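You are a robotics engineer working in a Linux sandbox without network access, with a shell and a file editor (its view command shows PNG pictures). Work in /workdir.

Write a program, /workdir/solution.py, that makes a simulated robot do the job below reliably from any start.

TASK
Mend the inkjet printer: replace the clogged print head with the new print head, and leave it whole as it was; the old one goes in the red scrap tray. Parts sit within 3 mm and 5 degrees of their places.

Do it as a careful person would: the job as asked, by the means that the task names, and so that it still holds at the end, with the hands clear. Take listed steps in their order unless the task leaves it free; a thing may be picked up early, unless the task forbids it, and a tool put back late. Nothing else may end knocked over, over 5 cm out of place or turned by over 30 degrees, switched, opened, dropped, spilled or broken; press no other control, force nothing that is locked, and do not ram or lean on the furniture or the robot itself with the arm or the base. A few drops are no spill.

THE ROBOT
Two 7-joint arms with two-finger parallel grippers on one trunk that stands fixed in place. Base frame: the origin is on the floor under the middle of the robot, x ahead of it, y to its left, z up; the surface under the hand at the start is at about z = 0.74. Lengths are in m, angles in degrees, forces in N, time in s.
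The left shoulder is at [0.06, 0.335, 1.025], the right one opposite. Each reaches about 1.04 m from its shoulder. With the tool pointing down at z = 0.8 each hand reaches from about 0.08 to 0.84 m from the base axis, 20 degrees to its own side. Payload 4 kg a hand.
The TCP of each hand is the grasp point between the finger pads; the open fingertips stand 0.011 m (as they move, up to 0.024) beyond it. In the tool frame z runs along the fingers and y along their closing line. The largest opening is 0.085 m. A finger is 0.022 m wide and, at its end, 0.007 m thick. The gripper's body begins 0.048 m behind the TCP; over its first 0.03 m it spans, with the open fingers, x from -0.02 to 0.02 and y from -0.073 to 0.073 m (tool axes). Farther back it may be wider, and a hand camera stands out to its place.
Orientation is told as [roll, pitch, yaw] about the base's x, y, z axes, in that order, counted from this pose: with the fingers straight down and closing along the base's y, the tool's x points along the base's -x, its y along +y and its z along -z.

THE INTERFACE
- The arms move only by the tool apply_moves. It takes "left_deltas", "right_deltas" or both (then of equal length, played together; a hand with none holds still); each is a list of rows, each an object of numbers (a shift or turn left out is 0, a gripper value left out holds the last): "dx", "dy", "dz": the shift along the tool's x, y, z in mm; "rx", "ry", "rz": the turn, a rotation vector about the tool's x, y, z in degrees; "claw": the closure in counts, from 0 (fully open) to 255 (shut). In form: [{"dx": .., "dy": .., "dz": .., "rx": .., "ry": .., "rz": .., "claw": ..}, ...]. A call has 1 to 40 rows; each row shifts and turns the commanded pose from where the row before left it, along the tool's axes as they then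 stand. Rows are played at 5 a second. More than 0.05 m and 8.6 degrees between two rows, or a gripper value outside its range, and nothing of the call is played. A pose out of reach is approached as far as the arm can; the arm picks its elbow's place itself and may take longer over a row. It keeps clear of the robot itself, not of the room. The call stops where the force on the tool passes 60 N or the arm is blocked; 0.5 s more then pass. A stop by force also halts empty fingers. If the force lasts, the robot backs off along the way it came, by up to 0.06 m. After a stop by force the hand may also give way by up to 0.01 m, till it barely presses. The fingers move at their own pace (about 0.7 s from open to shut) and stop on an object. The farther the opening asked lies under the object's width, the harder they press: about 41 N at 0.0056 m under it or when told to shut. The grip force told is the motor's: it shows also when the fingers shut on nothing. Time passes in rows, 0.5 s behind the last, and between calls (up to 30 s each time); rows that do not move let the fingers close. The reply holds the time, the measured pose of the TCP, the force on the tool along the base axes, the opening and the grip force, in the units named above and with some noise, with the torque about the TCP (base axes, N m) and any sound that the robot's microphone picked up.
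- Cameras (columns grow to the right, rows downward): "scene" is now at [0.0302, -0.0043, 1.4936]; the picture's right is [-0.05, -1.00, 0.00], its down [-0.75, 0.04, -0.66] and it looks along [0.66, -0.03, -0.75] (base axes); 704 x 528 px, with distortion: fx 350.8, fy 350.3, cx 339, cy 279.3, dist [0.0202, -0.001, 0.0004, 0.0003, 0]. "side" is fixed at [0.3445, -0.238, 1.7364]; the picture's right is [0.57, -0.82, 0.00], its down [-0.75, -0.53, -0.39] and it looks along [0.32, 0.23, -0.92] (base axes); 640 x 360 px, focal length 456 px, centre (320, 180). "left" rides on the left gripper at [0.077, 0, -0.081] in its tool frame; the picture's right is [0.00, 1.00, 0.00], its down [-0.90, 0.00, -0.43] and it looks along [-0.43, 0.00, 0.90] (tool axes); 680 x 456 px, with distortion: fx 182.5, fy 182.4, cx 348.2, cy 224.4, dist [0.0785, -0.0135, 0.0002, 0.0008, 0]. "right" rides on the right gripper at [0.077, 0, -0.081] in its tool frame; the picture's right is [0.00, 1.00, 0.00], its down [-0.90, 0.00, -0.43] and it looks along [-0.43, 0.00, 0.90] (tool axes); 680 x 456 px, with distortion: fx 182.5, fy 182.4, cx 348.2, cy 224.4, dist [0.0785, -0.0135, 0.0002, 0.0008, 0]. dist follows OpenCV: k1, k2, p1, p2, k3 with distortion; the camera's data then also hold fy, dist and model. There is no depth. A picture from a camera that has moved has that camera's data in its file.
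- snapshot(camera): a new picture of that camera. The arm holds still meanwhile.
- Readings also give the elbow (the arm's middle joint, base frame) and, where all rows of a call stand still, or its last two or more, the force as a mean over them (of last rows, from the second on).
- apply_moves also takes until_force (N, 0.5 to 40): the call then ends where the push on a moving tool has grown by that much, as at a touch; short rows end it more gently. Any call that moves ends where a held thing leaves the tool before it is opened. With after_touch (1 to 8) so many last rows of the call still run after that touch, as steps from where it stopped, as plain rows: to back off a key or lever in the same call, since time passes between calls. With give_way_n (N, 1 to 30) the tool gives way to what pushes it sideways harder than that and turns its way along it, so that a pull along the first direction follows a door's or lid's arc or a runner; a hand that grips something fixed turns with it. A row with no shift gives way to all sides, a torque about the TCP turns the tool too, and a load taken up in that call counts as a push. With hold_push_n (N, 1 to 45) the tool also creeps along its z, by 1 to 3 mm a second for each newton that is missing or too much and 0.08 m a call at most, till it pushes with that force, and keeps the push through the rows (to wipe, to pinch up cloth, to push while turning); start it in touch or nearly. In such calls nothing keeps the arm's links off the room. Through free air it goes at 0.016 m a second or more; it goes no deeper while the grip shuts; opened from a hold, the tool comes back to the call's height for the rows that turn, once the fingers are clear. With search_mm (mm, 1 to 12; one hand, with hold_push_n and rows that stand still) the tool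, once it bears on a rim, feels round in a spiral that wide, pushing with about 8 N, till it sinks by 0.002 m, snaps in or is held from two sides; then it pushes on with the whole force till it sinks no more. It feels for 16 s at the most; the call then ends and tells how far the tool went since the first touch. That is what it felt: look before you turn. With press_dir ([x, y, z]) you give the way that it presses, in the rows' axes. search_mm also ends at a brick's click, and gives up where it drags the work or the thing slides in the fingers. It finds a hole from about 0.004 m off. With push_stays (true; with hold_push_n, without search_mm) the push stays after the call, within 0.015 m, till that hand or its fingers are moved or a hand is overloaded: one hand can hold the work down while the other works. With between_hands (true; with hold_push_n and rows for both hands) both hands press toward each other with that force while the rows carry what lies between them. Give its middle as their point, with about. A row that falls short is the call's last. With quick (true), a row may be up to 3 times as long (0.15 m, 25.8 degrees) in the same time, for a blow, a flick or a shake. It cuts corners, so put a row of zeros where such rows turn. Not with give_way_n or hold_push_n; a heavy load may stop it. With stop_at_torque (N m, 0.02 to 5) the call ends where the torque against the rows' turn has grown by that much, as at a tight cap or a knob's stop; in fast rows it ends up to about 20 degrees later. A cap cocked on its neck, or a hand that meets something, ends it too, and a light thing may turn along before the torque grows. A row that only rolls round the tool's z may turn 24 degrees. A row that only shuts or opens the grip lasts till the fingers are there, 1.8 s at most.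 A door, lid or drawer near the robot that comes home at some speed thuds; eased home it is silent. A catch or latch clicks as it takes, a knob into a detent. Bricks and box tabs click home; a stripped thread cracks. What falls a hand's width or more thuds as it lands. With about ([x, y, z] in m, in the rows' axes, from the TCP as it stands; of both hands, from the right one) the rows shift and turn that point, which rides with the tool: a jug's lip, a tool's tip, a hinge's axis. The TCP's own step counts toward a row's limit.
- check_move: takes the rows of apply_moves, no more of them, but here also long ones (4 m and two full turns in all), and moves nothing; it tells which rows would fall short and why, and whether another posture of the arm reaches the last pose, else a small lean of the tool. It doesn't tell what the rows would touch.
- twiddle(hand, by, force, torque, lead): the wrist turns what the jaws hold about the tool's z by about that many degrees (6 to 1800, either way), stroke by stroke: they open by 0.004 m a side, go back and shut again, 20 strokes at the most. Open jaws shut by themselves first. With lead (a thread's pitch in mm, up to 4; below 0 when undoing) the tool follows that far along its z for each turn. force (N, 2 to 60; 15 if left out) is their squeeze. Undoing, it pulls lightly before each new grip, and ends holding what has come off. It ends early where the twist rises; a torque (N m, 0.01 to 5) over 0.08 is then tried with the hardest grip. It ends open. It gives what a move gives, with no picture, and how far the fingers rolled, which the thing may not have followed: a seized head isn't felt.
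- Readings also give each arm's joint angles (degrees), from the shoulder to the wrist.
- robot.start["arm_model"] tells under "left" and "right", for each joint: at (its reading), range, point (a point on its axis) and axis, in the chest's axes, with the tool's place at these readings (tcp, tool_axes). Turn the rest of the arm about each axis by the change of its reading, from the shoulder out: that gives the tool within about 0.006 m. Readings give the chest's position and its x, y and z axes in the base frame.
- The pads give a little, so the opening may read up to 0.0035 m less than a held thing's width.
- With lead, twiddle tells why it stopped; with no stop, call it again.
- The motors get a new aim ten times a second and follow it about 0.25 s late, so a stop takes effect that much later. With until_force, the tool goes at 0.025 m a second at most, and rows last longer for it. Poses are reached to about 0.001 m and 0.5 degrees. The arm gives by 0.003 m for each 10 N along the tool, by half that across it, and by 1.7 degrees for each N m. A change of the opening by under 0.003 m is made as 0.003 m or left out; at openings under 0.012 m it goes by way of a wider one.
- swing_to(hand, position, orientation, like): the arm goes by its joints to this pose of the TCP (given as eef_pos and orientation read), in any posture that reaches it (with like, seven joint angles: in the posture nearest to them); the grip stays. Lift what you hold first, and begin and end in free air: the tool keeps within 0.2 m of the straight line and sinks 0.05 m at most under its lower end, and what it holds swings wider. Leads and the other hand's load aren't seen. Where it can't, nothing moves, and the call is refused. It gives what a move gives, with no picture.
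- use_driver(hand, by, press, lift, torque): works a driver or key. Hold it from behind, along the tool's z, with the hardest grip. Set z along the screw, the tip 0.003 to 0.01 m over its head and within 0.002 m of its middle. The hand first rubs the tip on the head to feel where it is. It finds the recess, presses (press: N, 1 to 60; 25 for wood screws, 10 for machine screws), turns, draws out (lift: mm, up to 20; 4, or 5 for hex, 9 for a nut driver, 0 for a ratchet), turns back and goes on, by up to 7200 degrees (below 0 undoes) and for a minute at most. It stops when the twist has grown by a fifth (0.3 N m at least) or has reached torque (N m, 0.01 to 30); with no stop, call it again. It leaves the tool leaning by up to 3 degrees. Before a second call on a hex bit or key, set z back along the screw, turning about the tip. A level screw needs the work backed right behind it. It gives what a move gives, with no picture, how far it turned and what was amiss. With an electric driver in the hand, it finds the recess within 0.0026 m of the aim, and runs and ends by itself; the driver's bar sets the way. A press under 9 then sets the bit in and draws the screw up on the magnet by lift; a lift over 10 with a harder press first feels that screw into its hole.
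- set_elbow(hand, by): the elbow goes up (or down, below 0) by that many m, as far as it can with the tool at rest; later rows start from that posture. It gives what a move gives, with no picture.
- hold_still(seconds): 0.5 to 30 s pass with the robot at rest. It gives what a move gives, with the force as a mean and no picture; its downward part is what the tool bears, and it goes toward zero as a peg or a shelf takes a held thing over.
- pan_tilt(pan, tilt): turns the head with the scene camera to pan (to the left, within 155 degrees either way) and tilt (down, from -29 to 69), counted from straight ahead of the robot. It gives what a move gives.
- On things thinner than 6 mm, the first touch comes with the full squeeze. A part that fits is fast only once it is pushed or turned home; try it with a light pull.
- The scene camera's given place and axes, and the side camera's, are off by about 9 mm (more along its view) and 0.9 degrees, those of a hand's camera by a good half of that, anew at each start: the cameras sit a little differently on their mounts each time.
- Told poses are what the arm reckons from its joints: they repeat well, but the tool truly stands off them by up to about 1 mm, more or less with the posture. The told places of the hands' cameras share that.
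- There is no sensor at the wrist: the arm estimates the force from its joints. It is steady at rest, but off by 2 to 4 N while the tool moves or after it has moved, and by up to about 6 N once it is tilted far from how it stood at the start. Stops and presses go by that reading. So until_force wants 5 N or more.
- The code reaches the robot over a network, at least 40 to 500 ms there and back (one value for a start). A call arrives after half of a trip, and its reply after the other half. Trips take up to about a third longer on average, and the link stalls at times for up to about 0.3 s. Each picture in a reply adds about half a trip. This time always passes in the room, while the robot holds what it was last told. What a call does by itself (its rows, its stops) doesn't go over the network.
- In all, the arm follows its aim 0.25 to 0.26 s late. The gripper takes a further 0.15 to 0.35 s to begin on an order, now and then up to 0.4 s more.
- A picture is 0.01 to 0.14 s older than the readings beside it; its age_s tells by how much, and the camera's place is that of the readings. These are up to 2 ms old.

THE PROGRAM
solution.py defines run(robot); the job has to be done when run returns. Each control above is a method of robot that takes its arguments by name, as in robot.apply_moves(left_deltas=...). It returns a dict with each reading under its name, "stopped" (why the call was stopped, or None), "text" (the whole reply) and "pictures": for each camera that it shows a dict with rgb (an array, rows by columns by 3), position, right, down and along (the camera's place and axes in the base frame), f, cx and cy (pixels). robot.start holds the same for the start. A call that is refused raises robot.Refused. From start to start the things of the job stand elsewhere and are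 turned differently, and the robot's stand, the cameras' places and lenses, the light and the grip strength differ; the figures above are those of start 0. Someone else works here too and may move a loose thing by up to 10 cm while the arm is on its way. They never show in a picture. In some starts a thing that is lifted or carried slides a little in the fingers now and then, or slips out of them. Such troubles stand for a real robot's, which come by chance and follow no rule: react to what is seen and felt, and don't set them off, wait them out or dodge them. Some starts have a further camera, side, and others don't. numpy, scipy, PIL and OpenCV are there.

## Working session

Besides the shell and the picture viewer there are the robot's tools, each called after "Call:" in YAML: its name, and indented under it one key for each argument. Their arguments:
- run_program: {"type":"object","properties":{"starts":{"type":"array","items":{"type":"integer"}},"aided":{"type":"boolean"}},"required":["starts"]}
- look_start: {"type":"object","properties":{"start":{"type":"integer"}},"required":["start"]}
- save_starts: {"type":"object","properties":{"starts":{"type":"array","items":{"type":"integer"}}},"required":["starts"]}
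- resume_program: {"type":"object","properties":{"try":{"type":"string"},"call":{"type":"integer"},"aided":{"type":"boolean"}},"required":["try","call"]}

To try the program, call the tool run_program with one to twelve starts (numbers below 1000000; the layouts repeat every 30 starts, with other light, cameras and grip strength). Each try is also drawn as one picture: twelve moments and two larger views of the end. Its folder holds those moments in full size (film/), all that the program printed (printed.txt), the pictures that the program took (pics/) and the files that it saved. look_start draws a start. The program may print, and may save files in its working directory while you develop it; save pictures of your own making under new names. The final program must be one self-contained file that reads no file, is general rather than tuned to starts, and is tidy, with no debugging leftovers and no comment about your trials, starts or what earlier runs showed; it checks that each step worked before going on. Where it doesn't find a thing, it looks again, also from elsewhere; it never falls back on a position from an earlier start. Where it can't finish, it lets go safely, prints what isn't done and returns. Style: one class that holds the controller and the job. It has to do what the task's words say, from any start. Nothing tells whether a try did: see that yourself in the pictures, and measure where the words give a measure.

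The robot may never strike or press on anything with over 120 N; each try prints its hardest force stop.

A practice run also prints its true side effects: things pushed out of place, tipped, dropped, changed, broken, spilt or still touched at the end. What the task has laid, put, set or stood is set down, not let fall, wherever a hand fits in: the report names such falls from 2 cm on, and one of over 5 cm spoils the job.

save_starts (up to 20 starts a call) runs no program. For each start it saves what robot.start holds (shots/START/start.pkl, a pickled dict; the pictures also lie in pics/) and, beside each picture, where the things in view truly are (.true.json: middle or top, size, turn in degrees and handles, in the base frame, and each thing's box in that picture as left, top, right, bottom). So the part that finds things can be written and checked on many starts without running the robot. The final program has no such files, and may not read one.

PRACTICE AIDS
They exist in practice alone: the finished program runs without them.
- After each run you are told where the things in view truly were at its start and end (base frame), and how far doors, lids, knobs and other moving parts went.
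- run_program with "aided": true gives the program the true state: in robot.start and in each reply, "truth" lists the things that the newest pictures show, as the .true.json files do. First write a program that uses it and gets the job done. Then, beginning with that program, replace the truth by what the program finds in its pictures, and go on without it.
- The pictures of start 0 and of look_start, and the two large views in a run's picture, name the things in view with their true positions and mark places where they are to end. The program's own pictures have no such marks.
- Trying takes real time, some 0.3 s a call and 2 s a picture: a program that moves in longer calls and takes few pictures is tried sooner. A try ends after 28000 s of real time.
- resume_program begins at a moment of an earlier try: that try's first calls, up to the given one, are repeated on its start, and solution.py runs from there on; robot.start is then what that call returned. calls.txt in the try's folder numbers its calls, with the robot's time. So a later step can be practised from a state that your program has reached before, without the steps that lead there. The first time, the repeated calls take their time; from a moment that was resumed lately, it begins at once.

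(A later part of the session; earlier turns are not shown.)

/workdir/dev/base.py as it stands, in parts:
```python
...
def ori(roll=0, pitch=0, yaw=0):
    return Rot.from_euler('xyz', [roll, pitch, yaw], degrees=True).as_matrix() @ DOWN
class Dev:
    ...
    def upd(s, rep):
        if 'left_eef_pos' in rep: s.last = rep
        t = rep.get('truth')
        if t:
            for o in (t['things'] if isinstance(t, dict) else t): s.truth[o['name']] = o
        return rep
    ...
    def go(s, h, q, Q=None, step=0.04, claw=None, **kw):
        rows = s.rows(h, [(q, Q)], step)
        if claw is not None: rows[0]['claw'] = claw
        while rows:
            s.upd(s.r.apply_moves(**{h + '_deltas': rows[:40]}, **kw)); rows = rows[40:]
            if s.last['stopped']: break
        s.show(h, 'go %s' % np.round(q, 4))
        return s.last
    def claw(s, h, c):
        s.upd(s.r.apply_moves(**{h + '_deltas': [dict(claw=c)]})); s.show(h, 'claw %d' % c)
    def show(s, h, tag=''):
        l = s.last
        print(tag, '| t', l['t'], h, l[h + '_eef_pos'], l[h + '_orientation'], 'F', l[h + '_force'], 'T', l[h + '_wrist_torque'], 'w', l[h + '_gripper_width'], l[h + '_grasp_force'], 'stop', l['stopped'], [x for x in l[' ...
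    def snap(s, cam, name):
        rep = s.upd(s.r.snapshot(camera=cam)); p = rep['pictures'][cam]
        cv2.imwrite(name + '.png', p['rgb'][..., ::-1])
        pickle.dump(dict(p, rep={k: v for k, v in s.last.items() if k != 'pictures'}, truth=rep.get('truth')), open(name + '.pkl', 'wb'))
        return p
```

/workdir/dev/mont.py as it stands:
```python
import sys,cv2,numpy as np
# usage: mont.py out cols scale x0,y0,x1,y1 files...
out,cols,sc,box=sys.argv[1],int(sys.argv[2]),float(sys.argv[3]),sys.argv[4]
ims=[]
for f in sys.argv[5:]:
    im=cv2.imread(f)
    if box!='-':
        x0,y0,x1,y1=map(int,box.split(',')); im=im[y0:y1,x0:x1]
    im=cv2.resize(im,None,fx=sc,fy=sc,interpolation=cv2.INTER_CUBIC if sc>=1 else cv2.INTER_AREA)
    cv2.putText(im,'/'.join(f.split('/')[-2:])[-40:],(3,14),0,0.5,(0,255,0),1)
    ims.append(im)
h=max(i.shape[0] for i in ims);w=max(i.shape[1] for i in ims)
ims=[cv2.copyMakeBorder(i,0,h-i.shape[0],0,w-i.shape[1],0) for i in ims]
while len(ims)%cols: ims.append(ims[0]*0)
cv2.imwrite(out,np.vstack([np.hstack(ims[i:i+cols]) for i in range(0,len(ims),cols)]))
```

View /workdir/pics/m.png

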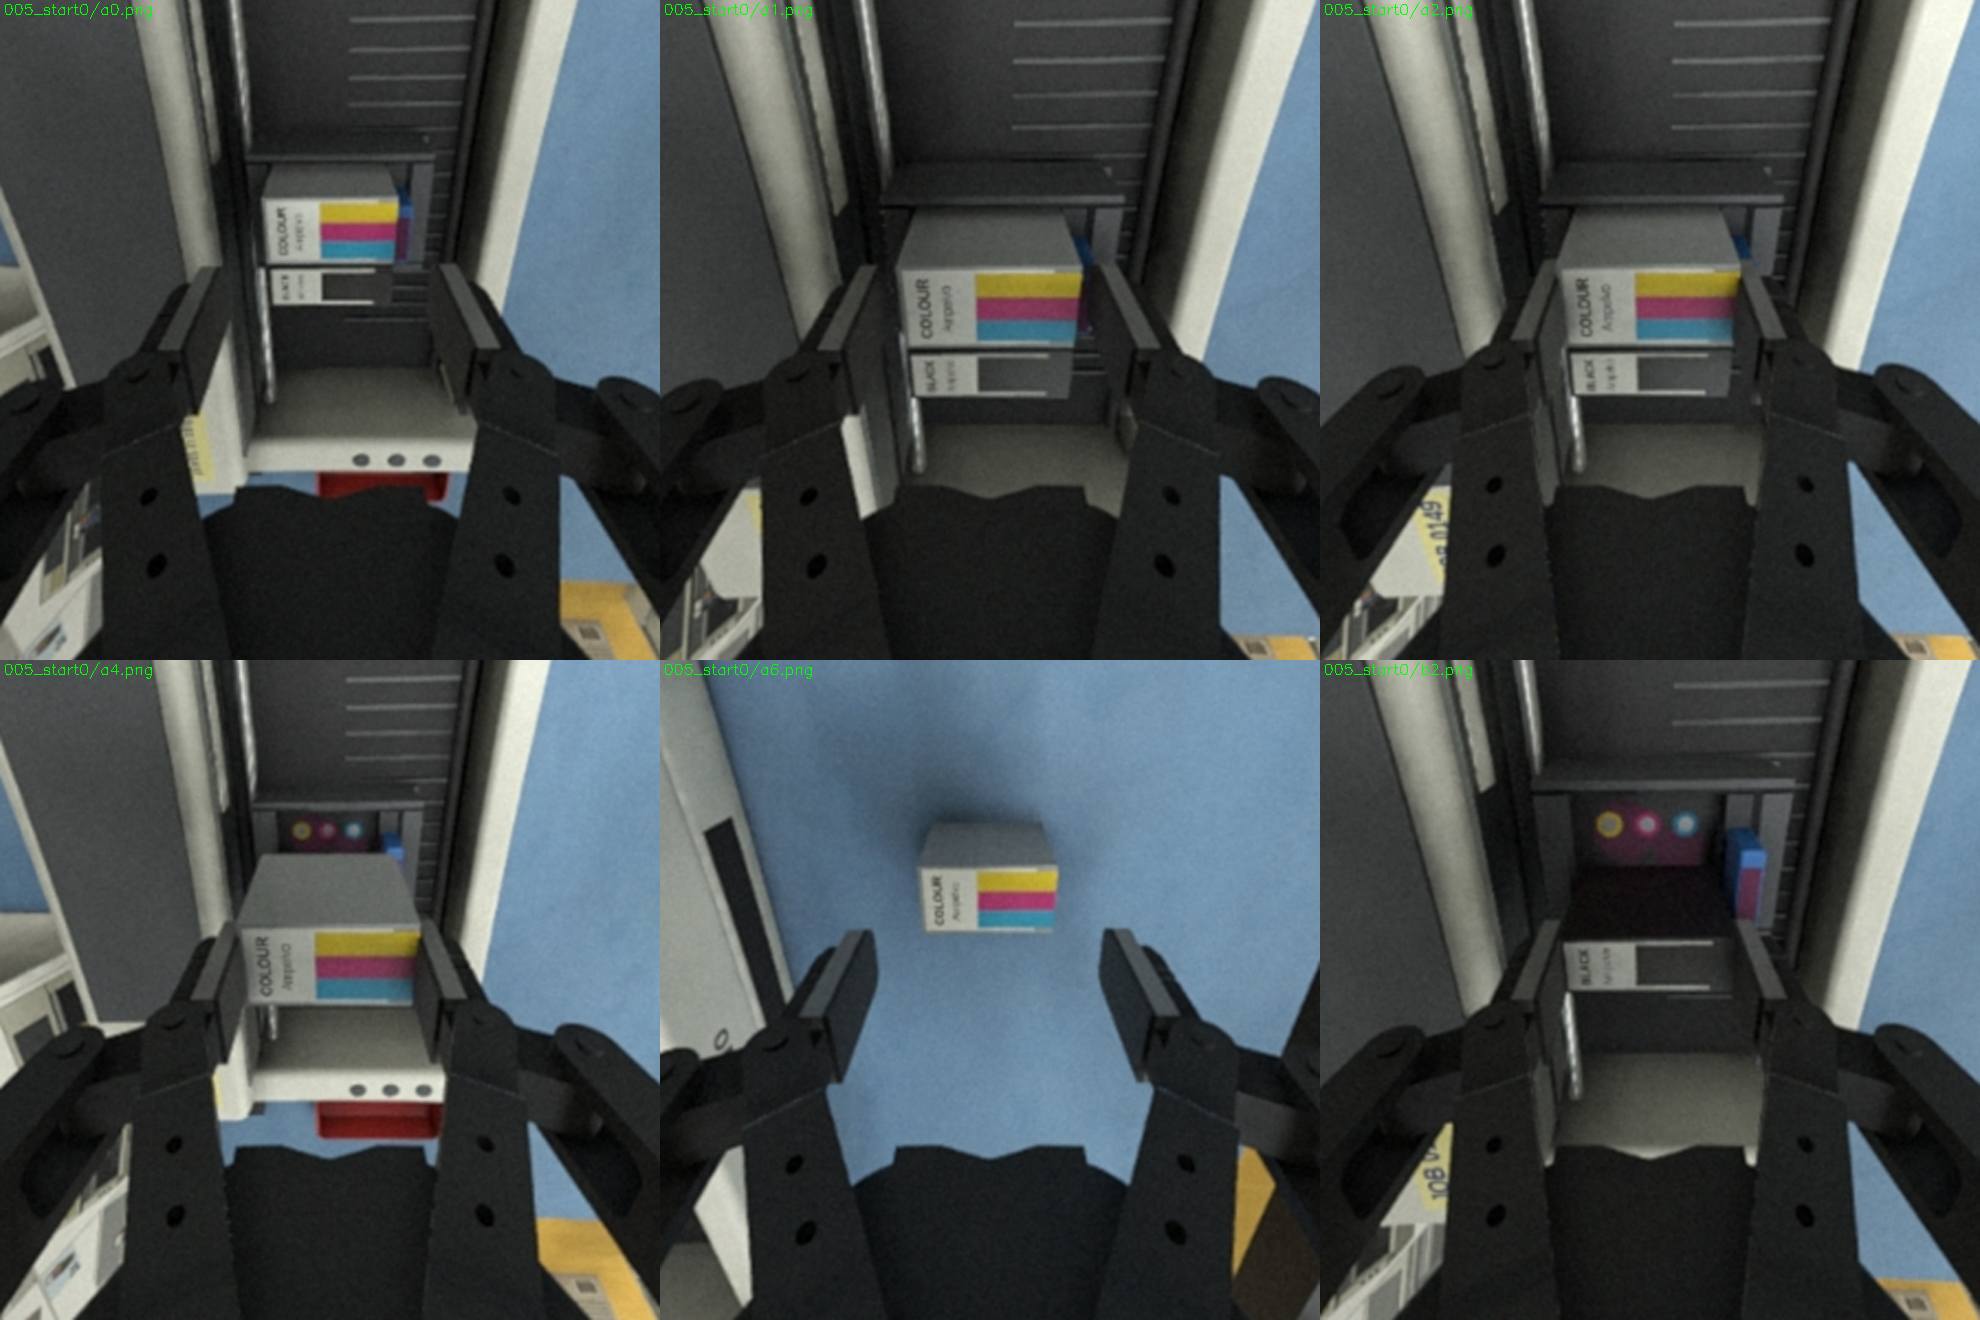

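View /workdir/pics/m2.png

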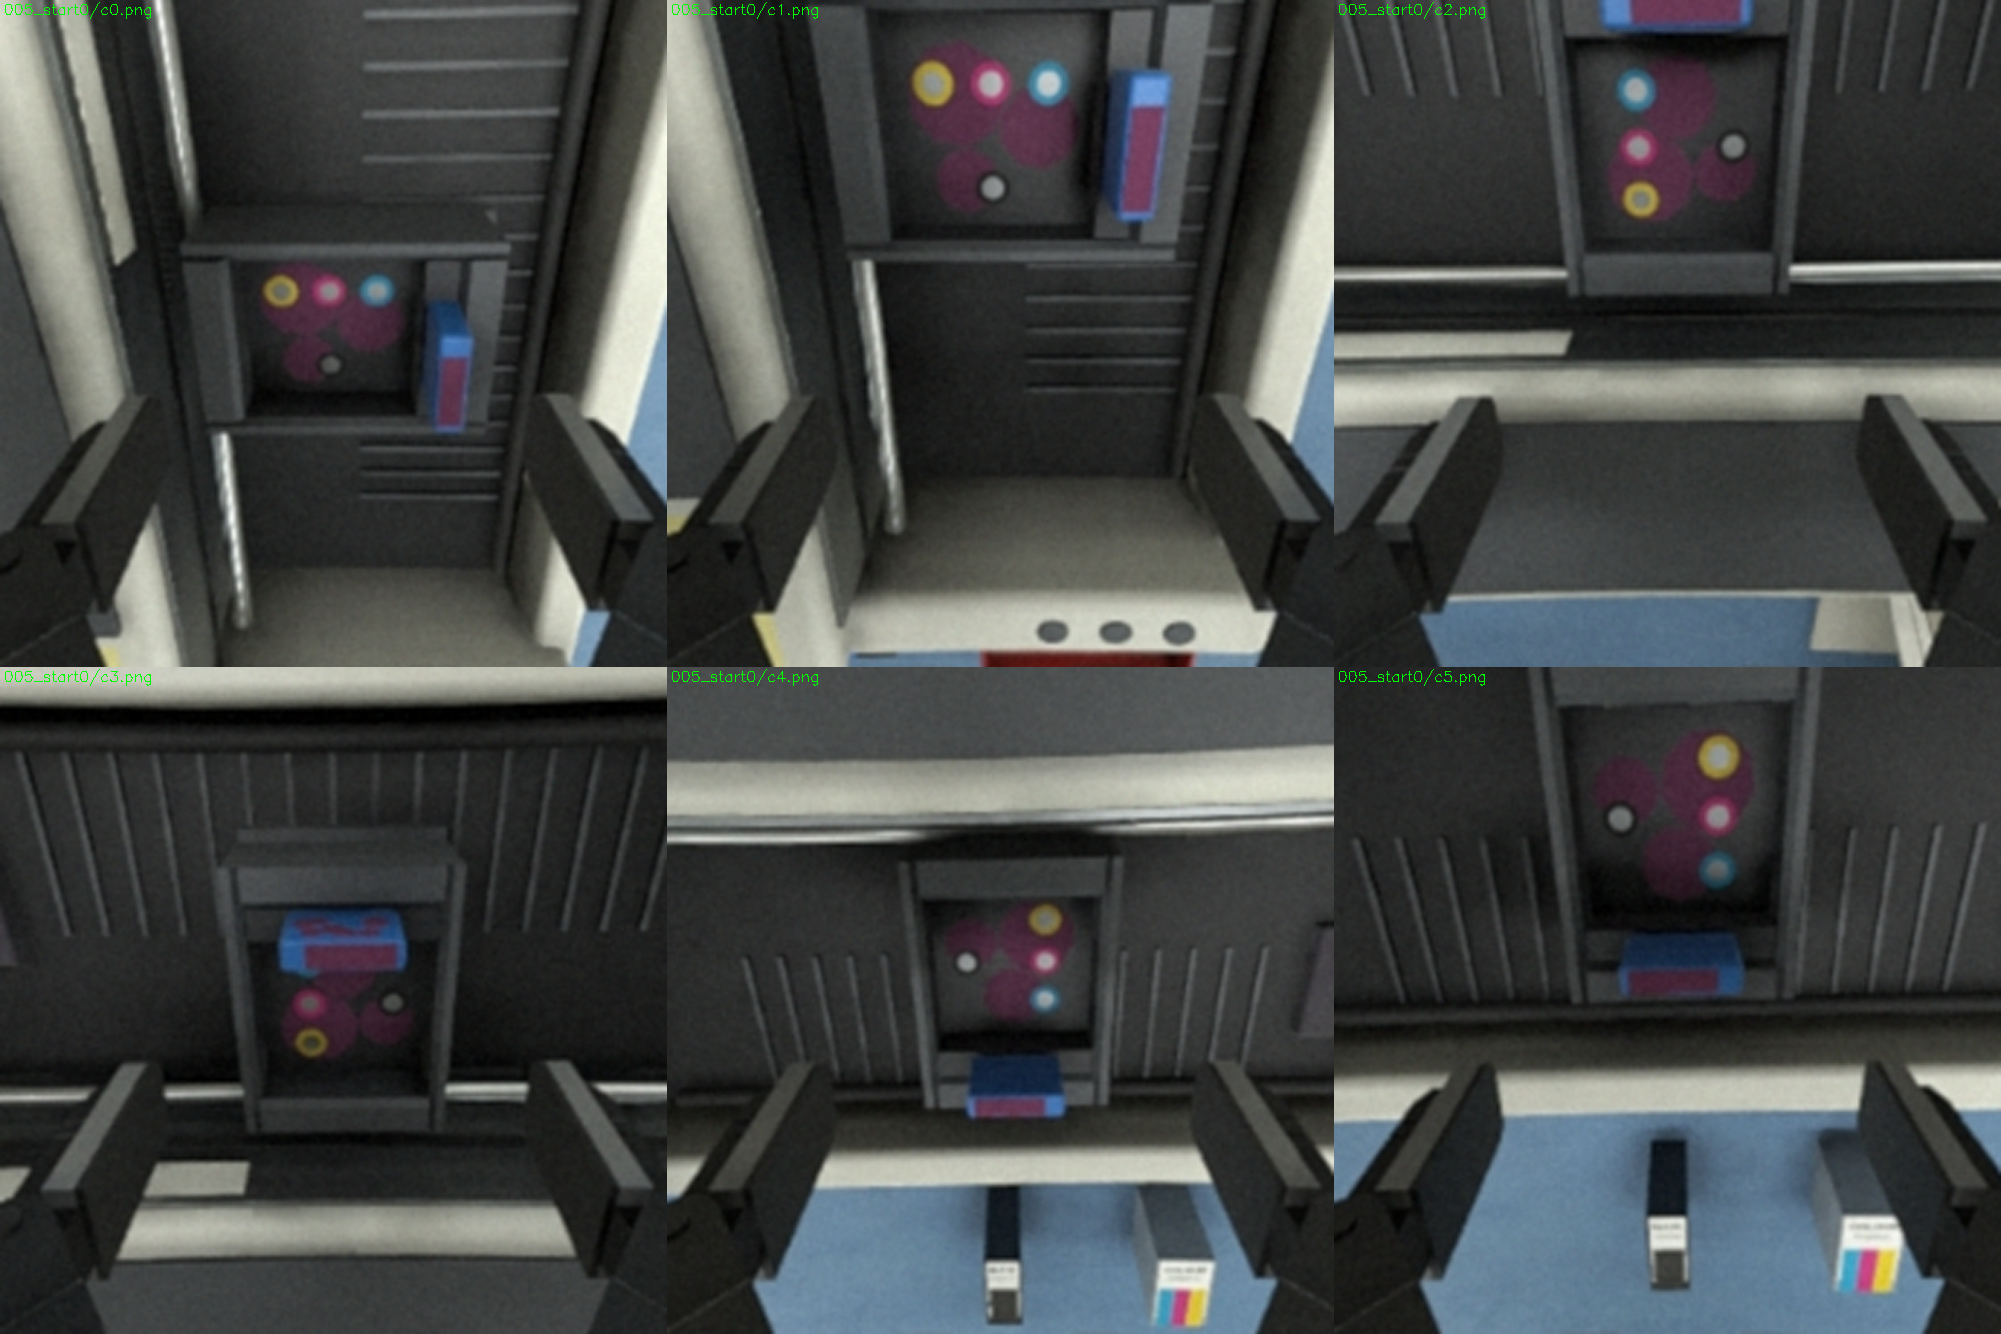

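```bash
cd /workdir; ls . dev runs runs/005_start0; tail -15 runs/005_start0/calls.txt; cat dev/base.py | head -20
```

```text
.:
dev
pics
runs
shots
solution.py
start0

dev:
base.py
e1.py
e2.py
mont.py

runs:
003_start0
004_start0
005_start0

runs/005_start0:
a0.pkl
a0.png
a1.pkl
a1.png
a2.pkl
a2.png
a3.pkl
a3.png
a4.pkl
a4.png
a5.pkl
a5.png
a6.pkl
a6.png
b0.pkl
b0.png
b2.pkl
b2.png
b4.pkl
b4.png
b6.pkl
b6.png
c0.pkl
c0.png
c1.pkl
c1.png
c2.pkl
c2.png
c3.pkl
c3.png
c4.pkl
c4.png
c5.pkl
c5.png
calls.txt
film
film.png
pics
printed.txt
solution.py
59 76.6 s apply_moves
60 77.8 s apply_moves
61 78.1 s snapshot
62 79.4 s apply_moves
63 79.7 s snapshot
64 83.0 s apply_moves
65 84.3 s apply_moves
66 84.6 s snapshot
67 86.7 s apply_moves
68 87.0 s snapshot
69 91.1 s apply_moves
70 94.2 s apply_moves
71 94.5 s snapshot
72 96.0 s apply_moves
73 96.4 s snapshot
import numpy as np, cv2, pickle
from scipy.spatial.transform import Rotation as Rot
DOWN = np.diag([-1.0, 1.0, -1.0])
def ori(roll=0, pitch=0, yaw=0):
    return Rot.from_euler('xyz', [roll, pitch, yaw], degrees=True).as_matrix() @ DOWN
class Dev:
    def __init__(s, robot):
        s.r = robot; s.last = robot.start; s.n = 0; s.truth = {}
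        s.upd(robot.start)
    def upd(s, rep):
        if 'left_eef_pos' in rep: s.last = rep
        t = rep.get('truth')
        if t:
            for o in (t['things'] if isinstance(t, dict) else t): s.truth[o['name']] = o
        return rep
    def pose(s, h):
        return np.array(s.last[h + '_eef_pos']), ori(*s.last[h + '_orientation'])
    def rows(s, h, pts, step=0.04, turn=8.0):
        p, R = s.pose(h); out = []
        for q, Q in pts:
```

```bash
cd /workdir; cat > dev/tri.py <<'EOF'
import numpy as np, pickle, cv2, sys
sys.path.insert(0,'dev')
from base import *
from scipy.optimize import least_squares
def load(f): return pickle.load(open(f+'.pkl','rb'))
def cam(p,e=np.zeros(6)):
    R=np.array([p['right'],p['down'],p['along']]).T
    u,_,vt=np.linalg.svd(R);R=u@vt
    return np.array(p['position'])+R@e[:3], R@Rot.from_rotvec(e[3:]).as_matrix()
def proj(p,X,e=np.zeros(6)):
    c,R=cam(p,e); q=(np.atleast_2d(X)-c)@R
    K=np.array([[p['f'],0,p['cx']],[0,p.get('fy',p['f']),p['cy']],[0,0,1]])
    return cv2.projectPoints(q,np.zeros(3),np.zeros(3),K,np.array(p.get('dist',[0]*5),float))[0][:,0]
def bundle(pics,obs,x0,e=None):
    names=sorted({n for o in obs.values() for n in o})
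    def res(v):
        ee=v[:6] if e is None else e
        r=[v[:3]/0.005*0.5,v[3:6]/0.009*0.5]
        for k,o in obs.items():
            for n,uv in o.items():
                i=names.index(n); r.append(proj(pics[k],v[6+3*i:9+3*i],ee)[0]-uv)
        return np.concatenate(r)
    s=least_squares(res,np.r_[np.zeros(6),np.tile(x0,len(names))],x_scale=1e-3)
    print('rms',np.sqrt(np.mean(s.fun[6:]**2)),'e',np.round(s.x[:3]*1000,2),np.round(np.degrees(s.x[3:6]),2))
    return s.x[:6],{n:s.x[6+3*i:9+3*i] for i,n in enumerate(names)}
if __name__=='__main__':
    pics={k:load('runs/005_start0/c%d'%k) for k in range(6)}
    raw={0:dict(Y=(281,291),M=(329,291),C=(377,291),K=(330,365),tRr=(441,334),tFr=(472,334),tFl=(463,432),tRl=(436,432),wRr=(183,241),wFr=(509,243),wRl=(209,432),backin_r=(230,260),hw_rear_r=(426,261),hw_front_r=(459,261),fw_rear_r=(470,261),fw_front_r=(506,261)),
     1:dict(Y=(933,83),M=(990,84),C=(1048,83),K=(993,187),tRr=(1133,72),tFr=(1172,72),tFl=(1153,219),tRl=(1119,219),wRl=(847,259),wFl=(1174,259),backin_l=(890,240),hw_rear_r=(1110,10),hw_front_r=(1152,9),fw_rear_r=(1164,8),fw_front_r=(1208,7),backin_r=(868,12)),
     2:dict(C=(1636,90),M=(1639,147),Y=(1641,200),K=(1733,146),tRr=(1601,28),tRl=(1753,28),wRr=(1567,295),wRl=(1788,294),backin_r=(1584,254),backin_l=(1773,253),hw_rear_r=(1566,40)),
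     3:dict(M=(310,1003),Y=(312,1043),K=(392,1002),tFr=(279,941),tFl=(406,941),tRr=(282,970),tRl=(404,970),wFr=(219,868),wFl=(466,867),wRr=(247,1132),wRl=(443,1131),fw_front_r=(239,868),fw_rear_r=(244,905)),
     4:dict(Y=(1045,919),M=(1045,961),C=(1044,999),K=(967,962),tRl=(968,1096),tRr=(1064,1096),tFl=(969,1116),tFr=(1063,1116),wRl=(900,860),wRr=(1123,856),backin_l=(920,898),backin_r=(1103,896),hw_rear_r=(1093,1049)),
     5:dict(Y=(1718,757),M=(1717,817),C=(1717,870),K=(1620,818),tRl=(1620,967),tRr=(1743,967),tFl=(1622,995),tFr=(1741,995))}
    obs={k:{n:np.array([((u-667*(k%3))+.5)/2.9-.5+230,((v-667*(k//3))+.5)/2.9-.5+120]) for n,(u,v) in o.items()} for k,o in raw.items()}
    e,P=bundle(pics,obs,[0.666,-0.24,0.84])
    for n,x in P.items(): print(n,np.round((x-[0.666,-0.24,0.81])*1000,1))
    for k in (0,2,4):
        p=pics[k]; t=np.array(p['rep']['right_eef_pos']); R=ori(*p['rep']['right_orientation']); c,Rc=cam(p)
        print(np.round(R.T@(c-t),4),np.round(R.T@Rc,4).tolist())
EOF
python3 dev/tri.py
```

```text
rms 0.28916158834740285 e [-0.47 -3.3  -0.49] [-0.03  0.02  0.38]
C [-10.3 -12.6   5.7]
K [ 4.7 14.4  5.4]
M [  4.6 -12.5   5.6]
Y [ 19.7 -12.6   5.7]
backin_l [32.2 25.5 19. ]
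backin_r [ 31.4 -28.2  19.6]
fw_front_r [-43.9 -28.1  20.8]
fw_rear_r [-34.2 -28.   21. ]
hw_front_r [-31.4 -28.1  21. ]
hw_rear_r [-22.4 -27.9  20.1]
tFl [-31.7  13.3  41.4]
tFr [-32.  -16.3  41.4]
tRl [-24.1  13.3  41.4]
tRr [-24.3 -16.4  41.4]
wFl [-44.1  30.   22.7]
wFr [-44.  -33.2  21.1]
wRl [44.  30.1 20.9]
wRr [ 43.5 -34.   21. ]
[ 0.0771  0.0002 -0.0828] [[-0.0019, -0.903, -0.4296], [1.0, -0.0018, -0.0005], [-0.0003, -0.4296, 0.903]]
[ 0.0763 -0.0003 -0.0832] [[-0.0013, -0.9036, -0.4284], [1.0, -0.0004, -0.0021], [0.0018, -0.4284, 0.9036]]
[ 0.0767  0.0007 -0.0829] [[-0.0034, -0.9022, -0.4314], [1.0, -0.0033, -0.0009], [-0.0006, -0.4314, 0.9022]]
```

```bash
cd /workdir; cat > dev/e3.py <<'EOF'
def run(robot):
    d = Dev(robot); h='right'
    d.upd(robot.apply_moves(right_deltas=[{}]))
    H=np.array([0.666,-0.24,0.81]); Y=ori(yaw=90)
    G=H+[-0.028,0,0.057]
    d.go(h, G+[0,0,0.04], Y, claw=175); d.go(h, G+[0,0,0.02], Y)
    d.go(h, G, Y, step=0.01, until_force=8); d.snap(h,'d0')
    d.claw(h,255); d.snap(h,'d1')
    for i in range(9):
        d.upd(robot.apply_moves(right_deltas=[dict(dz=-2)])); d.show(h,'pull')
    print(d.truth['clogged print head'],d.truth.get('inkjet printer'))
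    d.go(h, G+[0,0,0.04], Y, step=0.01); d.snap(h,'d2'); print(d.truth['clogged print head'])
    d.go(h, G+[0,0,0.07], Y); d.snap(h,'d3')
    for off in ([0,0],[0.002,0],[-0.002,0],[0,0.002],[0,-0.002],[0.004,0],[0,0.004]):
        o=np.r_[off,0]
        d.go(h, G+o+[0,0,0.04], Y); d.go(h, G+o+[0,0,0.036], Y)
        d.go(h, G+o+[0,0,0.008], Y, step=0.003, until_force=10); d.snap(h,'x'); print('OFF',off,d.truth['clogged print head'])
        d.go(h, G+o+[0,0,0.04], Y)
    print(robot.check_move(right_deltas=[dict(dx=-400,dy=0,dz=0)]))
    print(robot.check_move(right_deltas=[dict(dx=10,dy=0,dz=0)]))
EOF
cat dev/base.py dev/e3.py > solution.py
```

```text
(no output)
```

Call:
resume_program:
  try: "005_start0"
  call: 73
  aided: true

```text
start 0: the program ran to its end; ended at 164 s after 57 calls; force stops 0; side effects: head clogged is still touched; picture: runs/006_start0/film.png
truly, at the start (base frame, m): new print head middle [0.768, 0.072, 0.765], turned -1.0 degrees; black ink cartridge middle [0.671, -0.224, 0.85], turned -90.0 degrees; colour ink cartridge middle [0.671, -0.251, 0.85], turned -90.0 degrees; clogged print head middle [0.666, -0.24, 0.835], turned -90.0 degrees; scrap tray top [0.62, 0.055, 0.744], turned -90.0 degrees; red scrap tray middle [0.62, 0.055, 0.755], turned -90.0 degrees; inkjet printer middle [0.69, -0.24, 0.802], turned -90.0 degrees; key cap middle [0.573, -0.661, 0.746], turned -116.0 degrees; key cap middle [0.632, -0.662, 0.746], turned -125.0 degrees
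truly, at the end (base frame, m): new print head middle [0.768, 0.072, 0.765], turned -1.0 degrees; black ink cartridge middle [0.451, -0.23, 0.766], turned -90.0 degrees; colour ink cartridge middle [0.451, -0.329, 0.766], turned -90.0 degrees; clogged print head middle [0.667, -0.234, 0.873], turned -90.0 degrees; scrap tray top [0.62, 0.055, 0.744], turned -90.0 degrees; inkjet printer middle [0.69, -0.239, 0.802], turned -90.0 degrees; red scrap tray middle [0.62, 0.055, 0.755], turned -90.0 degrees; leaflet middle [0.938, 0.063, 0.873], turned -92.0 degrees
: 'row 1 (row 1: joint 4 at its end (1 is at the shoulder); short by 0.081 m and 0.0 degrees; no clear posture reaches the last pose from here)', 'truth': [{'name': 'new print head', 'centre': [0.768, 0.072, 0.765], 'size': [0.053, 0.064, 0.05], 'yaw': -1.0, 'tilt': 0, 'foot_top_z': [0.74, 0.79]}, {'name': 'black ink cartridge', 'centre': [0.451, -0.23, 0.766], 'size': [0.021, 0.053, 0.052], 'yaw': -90.0, 'tilt': 0, 'foot_top_z': [0.74, 0.792]}, {'name': 'colour ink cartridge', 'centre': [0.451, -0.329, 0.766], 'size': [0.031, 0.053, 0.052], 'yaw': -90.0, 'tilt': 0, 'foot_top_z': [0.74, 0.792]}, {'name': 'clogged print head', 'centre': [0.667, -0.234, 0.872], 'size': [0.053, 0.064, 0.05], 'yaw': -90.0, 'tilt': 4, 'foot_top_z': [0.845, 0.9]}, {'name': 'scrap tray', 'top': [0.62, 0.055, 0.744], 'size': [0.124, 0.124], 'yaw': -90.0}, {'name': 'inkjet printer', 'centre': [0.69, -0.239, 0.802], 'size': [0.38, 0.25, 0.125], 'yaw': -90.0, 'tilt': 0, 'foot_top_z': [0.74, 0.865]}, {'name': 'red scrap tray', 'centre': [0.62, 0.055, 0.755], 'size': [0.13, 0.13, 0.03], 'yaw': -90.0, 'tilt': 0, 'foot_top_z': [0.74, 0.77]}, {'name': 'leaflet', 'centre': [0.938, 0.063, 0.873], 'size': [0.42, 0.193, 0.265], 'yaw': -92.0, 'tilt':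 0, 'foot_top_z': [0.74, 1.005]}], 'pictures': {}}
{'stopped': None, 'text': 'every row is in reach', 'every row is in reach': '', 'truth': [{'name': 'new print head', 'centre': [0.768, 0.072, 0.765], 'size': [0.053, 0.064, 0.05], 'yaw': -1.0, 'tilt': 0, 'foot_top_z': [0.74, 0.79]}, {'name': 'black ink cartridge', 'centre': [0.451, -0.23, 0.766], 'size': [0.021, 0.053, 0.052], 'yaw': -90.0, 'tilt': 0, 'foot_top_z': [0.74, 0.792]}, {'name': 'colour ink cartridge', 'centre': [0.451, -0.329, 0.766], 'size': [0.031, 0.053, 0.052], 'yaw': -90.0, 'tilt': 0, 'foot_top_z': [0.74, 0.792]}, {'name': 'clogged print head', 'centre': [0.667, -0.234, 0.873], 'size': [0.053, 0.064, 0.05], 'yaw': -90.0, 'tilt': 4, 'foot_top_z': [0.845, 0.9]}, {'name': 'scrap tray', 'top': [0.62, 0.055, 0.744], 'size': [0.124, 0.124], 'yaw': -90.0}, {'name': 'inkjet printer', 'centre': [0.69, -0.239, 0.802], 'size': [0.38, 0.25, 0.125], 'yaw': -90.0, 'tilt': 0, 'foot_top_z': [0.74, 0.865]}, {'name': 'red scrap tray', 'centre': [0.62, 0.055, 0.755], 'size': [0.13, 0.13, 0.03], 'yaw': -90.0, 'tilt': 0, 'foot_top_z': [0.74, 0.77]}, {'name': 'leaflet', 'centre': [0.938, 0.063, 0.873], 'size': [0.42, 0.193, 0.265], 'yaw': -92.0, 'tilt': 0, 'foot_top_z': [0.74, 1.005]}], 'pictures': {}}
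```

```bash
cd /workdir; R=runs/006_start0; cut -c1-200 $R/printed.txt | head -60;  python3 dev/mont.py pics/m.png 2 2.6 200,130,500,400 $R/d?.png
```

```text
go [ 0.638 -0.24   0.907] | t 100.7 right [0.6387, -0.2396, 0.9067] [-0.1, -0.2, 90.2] F [-0.3, 0.0, -0.2] T [-0.09, -0.14, 0.12] w 0.0267 0.1 stop None []
go [ 0.638 -0.24   0.887] | t 101.7 right [0.6372, -0.2404, 0.8873] [0.3, 0.2, 89.6] F [0.9, -1.4, -0.4] T [0.2, 0.08, 0.14] w 0.0267 0.2 stop None []
go [ 0.638 -0.24   0.867] | t 103.4 right [0.6386, -0.24, 0.8667] [-0.3, -0.3, 90.1] F [1.1, -1.1, 0.0] T [0.2, 0.14, 0.12] w 0.0267 0.0 stop None []
claw 255 | t 105.3 right [0.6379, -0.2401, 0.8667] [-0.2, -0.3, 90.1] F [-0.7, -0.5, -0.2] T [0.23, 0.33, 0.14] w 0.0084 41.0 stop None []
pull | t 106.8 right [0.638, -0.2402, 0.8667] [-0.1, -0.3, 90.0] F [1.8, -0.4, -5.3] T [0.11, -0.02, 0.06] w 0.0084 41.1 stop None []
pull | t 107.7 right [0.638, -0.2402, 0.8668] [-0.1, -0.3, 90.0] F [3.4, -0.1, -10.3] T [0.11, 0.19, 0.06] w 0.0084 40.9 stop None []
pull | t 108.7 right [0.6382, -0.2402, 0.8671] [0.2, -0.3, 90.0] F [4.2, 0.2, -13.5] T [0.21, 0.23, 0.02] w 0.0084 40.7 stop None []
pull | t 109.7 right [0.6385, -0.2401, 0.8679] [0.2, -0.3, 90.1] F [4.6, -0.9, -14.7] T [0.28, 0.33, 0.02] w 0.0084 40.8 stop None []
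pull | t 110.8 right [0.6384, -0.24, 0.8698] [0.2, -0.3, 90.1] F [4.8, 0.8, -14.4] T [0.07, 0.36, 0.02] w 0.0084 40.6 stop None []
pull | t 111.8 right [0.6385, -0.2404, 0.882] [-0.3, -0.3, 90.0] F [-1.4, -0.4, -0.8] T [-0.02, 0.06, 0.0] w 0.0084 39.8 stop None ['heard: pop']
pull | t 112.8 right [0.6386, -0.2404, 0.882] [-0.2, -0.3, 90.0] F [-0.6, -0.1, -0.5] T [0.02, 0.05, 0.04] w 0.0084 40.6 stop None []
pull | t 114.0 right [0.6385, -0.2403, 0.8826] [-0.2, -0.3, 90.1] F [0.4, -0.7, -0.4] T [0.05, -0.06, 0.12] w 0.0084 40.7 stop None []
pull | t 115.0 right [0.6386, -0.2402, 0.8847] [-0.3, -0.3, 90.1] F [0.5, -0.3, -1.7] T [0.06, -0.1, 0.09] w 0.0084 40.8 stop None []
{'name': 'clogged print head', 'centre': [0.667, -0.24, 0.853], 'size': [0.053, 0.064, 0.05], 'yaw': -90.0, 'tilt': 0, 'foot_top_z': [0.828, 0.878]} {'name': 'inkjet printer', 'centre': [0.69, -0.24, 
go [ 0.638 -0.24   0.907] | t 116.5 right [0.6375, -0.2397, 0.9076] [0.2, 0.2, 90.1] F [1.0, -0.4, -0.8] T [0.12, 0.03, 0.1] w 0.0084 40.4 stop None []
{'name': 'clogged print head', 'centre': [0.666, -0.24, 0.875], 'size': [0.053, 0.064, 0.05], 'yaw': -90.0, 'tilt': 1, 'foot_top_z': [0.85, 0.901]}
go [ 0.638 -0.24   0.937] | t 118.1 right [0.6386, -0.2407, 0.9362] [0.0, 0.1, 90.0] F [1.5, -0.1, -0.9] T [0.05, 0.21, 0.03] w 0.0084 40.9 stop None []
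go [ 0.638 -0.24   0.907] | t 119.7 right [0.6379, -0.2392, 0.9079] [-0.2, 0.1, 90.1] F [1.0, -0.6, 0.3] T [0.08, 0.09, -0.07] w 0.0084 40.8 stop None []
go [ 0.638 -0.24   0.903] | t 120.8 right [0.6377, -0.2403, 0.9023] [-0.1, -0.5, 90.0] F [1.2, -0.2, -0.1] T [-0.02, 0.13, 0.08] w 0.0084 40.9 stop None []
go [ 0.638 -0.24   0.875] | t 123.7 right [0.6384, -0.2397, 0.8775] [0.2, 0.3, 90.0] F [0.6, 0.2, 2.9] T [0.0, -0.04, 0.05] w 0.0084 41.2 stop None []
OFF [0, 0] {'name': 'clogged print head', 'centre': [0.666, -0.24, 0.846], 'size': [0.053, 0.064, 0.05], 'yaw': -90.0, 'tilt': 1, 'foot_top_z': [0.82, 0.871]}
go [ 0.638 -0.24   0.907] | t 125.4 right [0.6373, -0.2409, 0.9049] [0.2, -0.2, 90.0] F [1.4, -0.7, 0.0] T [0.14, 0.06, 0.08] w 0.0084 41.3 stop None []
go [ 0.64  -0.24   0.907] | t 126.4 right [0.64, -0.2392, 0.907] [-0.2, 0.3, 90.1] F [1.2, -1.0, -0.7] T [0.23, 0.11, 0.03] w 0.0084 40.2 stop None []
go [ 0.64  -0.24   0.903] | t 127.4 right [0.64, -0.2404, 0.9029] [0.2, -0.3, 90.1] F [0.8, 1.8, -1.0] T [-0.2, -0.05, 0.05] w 0.0084 40.7 stop None []
go [ 0.64  -0.24   0.875] | t 129.5 right [0.6388, -0.2398, 0.8936] [-0.3, -0.4, 89.7] F [0.8, 0.3, 1.3] T [-0.18, 0.08, 0.18] w 0.0084 40.4 stop stopped in row 7 (right hand): the force on the tool c
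OFF [0.002, 0] {'name': 'clogged print head', 'centre': [0.668, -0.24, 0.863], 'size': [0.053, 0.064, 0.05], 'yaw': -90.0, 'tilt': 1, 'foot_top_z': [0.837, 0.889]}
go [ 0.64  -0.24   0.907] | t 131.7 right [0.6415, -0.2407, 0.9081] [0.3, 0.3, 90.0] F [1.7, 0.3, -1.2] T [-0.03, 0.18, 0.06] w 0.0084 40.2 stop None []
go [ 0.636 -0.24   0.907] | t 132.7 right [0.6362, -0.24, 0.9068] [-0.1, 0.4, 90.0] F [0.9, -1.3, -1.1] T [0.21, 0.09, 0.05] w 0.0084 41.2 stop None []
go [ 0.636 -0.24   0.903] | t 133.7 right [0.6359, -0.24, 0.903] [0.0, -0.2, 90.0] F [0.9, -1.3, -0.7] T [0.25, 0.11, 0.09] w 0.0084 41.0 stop None []
go [ 0.636 -0.24   0.875] | t 136.6 right [0.637, -0.2401, 0.8772] [-0.7, -0.2, 90.0] F [4.5, -0.9, 2.9] T [0.22, -0.18, 0.14] w 0.0084 40.8 stop None []
OFF [-0.002, 0] {'name': 'clogged print head', 'centre': [0.666, -0.24, 0.846], 'size': [0.053, 0.064, 0.05], 'yaw': -90.0, 'tilt': 1, 'foot_top_z': [0.82, 0.872]}
go [ 0.636 -0.24   0.907] | t 138.2 right [0.6347, -0.2398, 0.9045] [0.6, 0.1, 89.9] F [2.0, -0.2, -0.6] T [0.17, 0.17, -0.03] w 0.0084 40.6 stop None []
go [ 0.638 -0.238  0.907] | t 139.2 right [0.6382, -0.238, 0.9078] [0.2, 0.1, 90.0] F [1.1, -0.2, -1.6] T [0.04, 0.01, -0.09] w 0.0084 40.7 stop None []
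go [ 0.638 -0.238  0.903] | t 140.2 right [0.6385, -0.238, 0.9026] [0.1, 0.2, 90.0] F [0.6, -0.1, 0.0] T [0.14, -0.09, -0.05] w 0.0084 41.0 stop None []
go [ 0.638 -0.238  0.875] | t 143.0 right [0.6376, -0.2397, 0.8769] [-0.1, 0.0, 89.8] F [-1.2, -3.8, 4.8] T [0.04, 0.03, -0.07] w 0.0084 40.3 stop None []
OFF [0, 0.002] {'name': 'clogged print head', 'centre': [0.666, -0.24, 0.845], 'size': [0.053, 0.064, 0.05], 'yaw': -90.0, 'tilt': 1, 'foot_top_z': [0.82, 0.871]}
go [ 0.638 -0.238  0.907] | t 144.7 right [0.6389, -0.2362, 0.9053] [-0.1, -0.6, 90.3] F [1.9, -0.9, 0.2] T [0.11, 0.23, -0.06] w 0.0084 40.9 stop None []
go [ 0.638 -0.242  0.907] | t 145.8 right [0.6375, -0.2422, 0.9064] [0.0, 0.0, 90.3] F [1.2, 0.0, 0.3] T [0.06, 0.13, 0.01] w 0.0084 40.6 stop None []
go [ 0.638 -0.242  0.903] | t 146.8 right [0.6386, -0.2419, 0.9038] [0.0, 0.5, 89.8] F [1.3, -0.4, -0.8] T [0.08, 0.07, 0.1] w 0.0084 40.8 stop None []
go [ 0.638 -0.242  0.875] | t 148.9 right [0.6378, -0.2423, 0.896] [0.0, 0.0, 89.7] F [1.6, 0.1, -0.2] T [-0.03, 0.19, 0.12] w 0.0084 40.5 stop stopped in row 6 (right hand): the force on the tool cha
OFF [0, -0.002] {'name': 'clogged print head', 'centre': [0.666, -0.243, 0.864], 'size': [0.053, 0.064, 0.05], 'yaw': -90.0, 'tilt': 2, 'foot_top_z': [0.838, 0.89]}
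go [ 0.638 -0.242  0.907] | t 151.1 right [0.6384, -0.241, 0.9061] [0.2, 0.0, 90.3] F [1.8, -0.4, 0.0] T [0.12, 0.1, 0.12] w 0.0084 41.0 stop None []
go [ 0.642 -0.24   0.907] | t 152.1 right [0.6415, -0.2404, 0.9063] [-0.3, 0.1, 89.8] F [2.1, 0.1, 0.0] T [-0.04, 0.15, 0.05] w 0.0084 40.6 stop None []
go [ 0.642 -0.24   0.903] | t 153.1 right [0.6423, -0.2401, 0.9037] [0.2, 0.0, 89.8] F [1.0, -0.3, -0.2] T [0.16, 0.23, 0.06] w 0.0084 40.9 stop None []
go [ 0.642 -0.24   0.875] | t 155.3 right [0.6428, -0.2396, 0.8959] [-0.6, -0.2, 90.3] F [0.7, -0.5, 0.9] T [0.29, -0.07, 0.18] w 0.0084 40.1 stop stopped in row 7 (right hand): the force on the tool 
OFF [0.004, 0] {'name': 'clogged print head', 'centre': [0.671, -0.24, 0.865], 'size': [0.053, 0.064, 0.05], 'yaw': -90.0, 'tilt': 3, 'foot_top_z': [0.838, 0.892]}
go [ 0.642 -0.24   0.907] | t 156.7 right [0.6409, -0.2403, 0.9057] [0.9, 0.2, 89.9] F [0.9, -0.2, -1.8] T [0.01, 0.05, 0.19] w 0.0084 41.1 stop None []
go [ 0.638 -0.236  0.907] | t 157.8 right [0.6385, -0.2356, 0.9082] [-0.5, 0.2, 89.9] F [0.7, -1.4, -0.7] T [0.16, 0.07, 0.04] w 0.0084 40.7 stop None []
go [ 0.638 -0.236  0.903] | t 158.8 right [0.6385, -0.2367, 0.9022] [0.1, -0.4, 89.9] F [0.6, 0.4, -0.5] T [-0.12, 0.08, -0.02] w 0.0084 40.7 stop None []
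go [ 0.638 -0.236  0.875] | t 161.6 right [0.638, -0.2383, 0.8786] [0.0, 0.2, 90.1] F [-1.8, -4.1, 5.5] T [-0.22, -0.04, 0.19] w 0.0084 40.3 stop None []
OFF [0, 0.004] {'name': 'clogged print head', 'centre': [0.666, -0.239, 0.847], 'size': [0.053, 0.064, 0.05], 'yaw': -90.0, 'tilt': 2, 'foot_top_z': [0.821, 0.873]}
go [ 0.638 -0.236  0.907] | t 163.3 right [0.6385, -0.233, 0.9039] [0.2, -0.2, 90.0] F [1.8, -1.0, -0.5] T [0.2, 0.22, 0.02] w 0.0084 41.2 stop None []
{'stopped': None, 'text': 'right hand would fall short: row 1 (row 1: joint 4 at its end (1 is at the shoulder); short by 0.081 m and 0.0 degrees; no clear posture reaches the last pose from here)', '
{'stopped': None, 'text': 'every row is in reach', 'every row is in reach': '', 'truth': [{'name': 'new print head', 'centre': [0.768, 0.072, 0.765], 'size': [0.053, 0.064, 0.05], 'yaw': -1.0, 'tilt':
```

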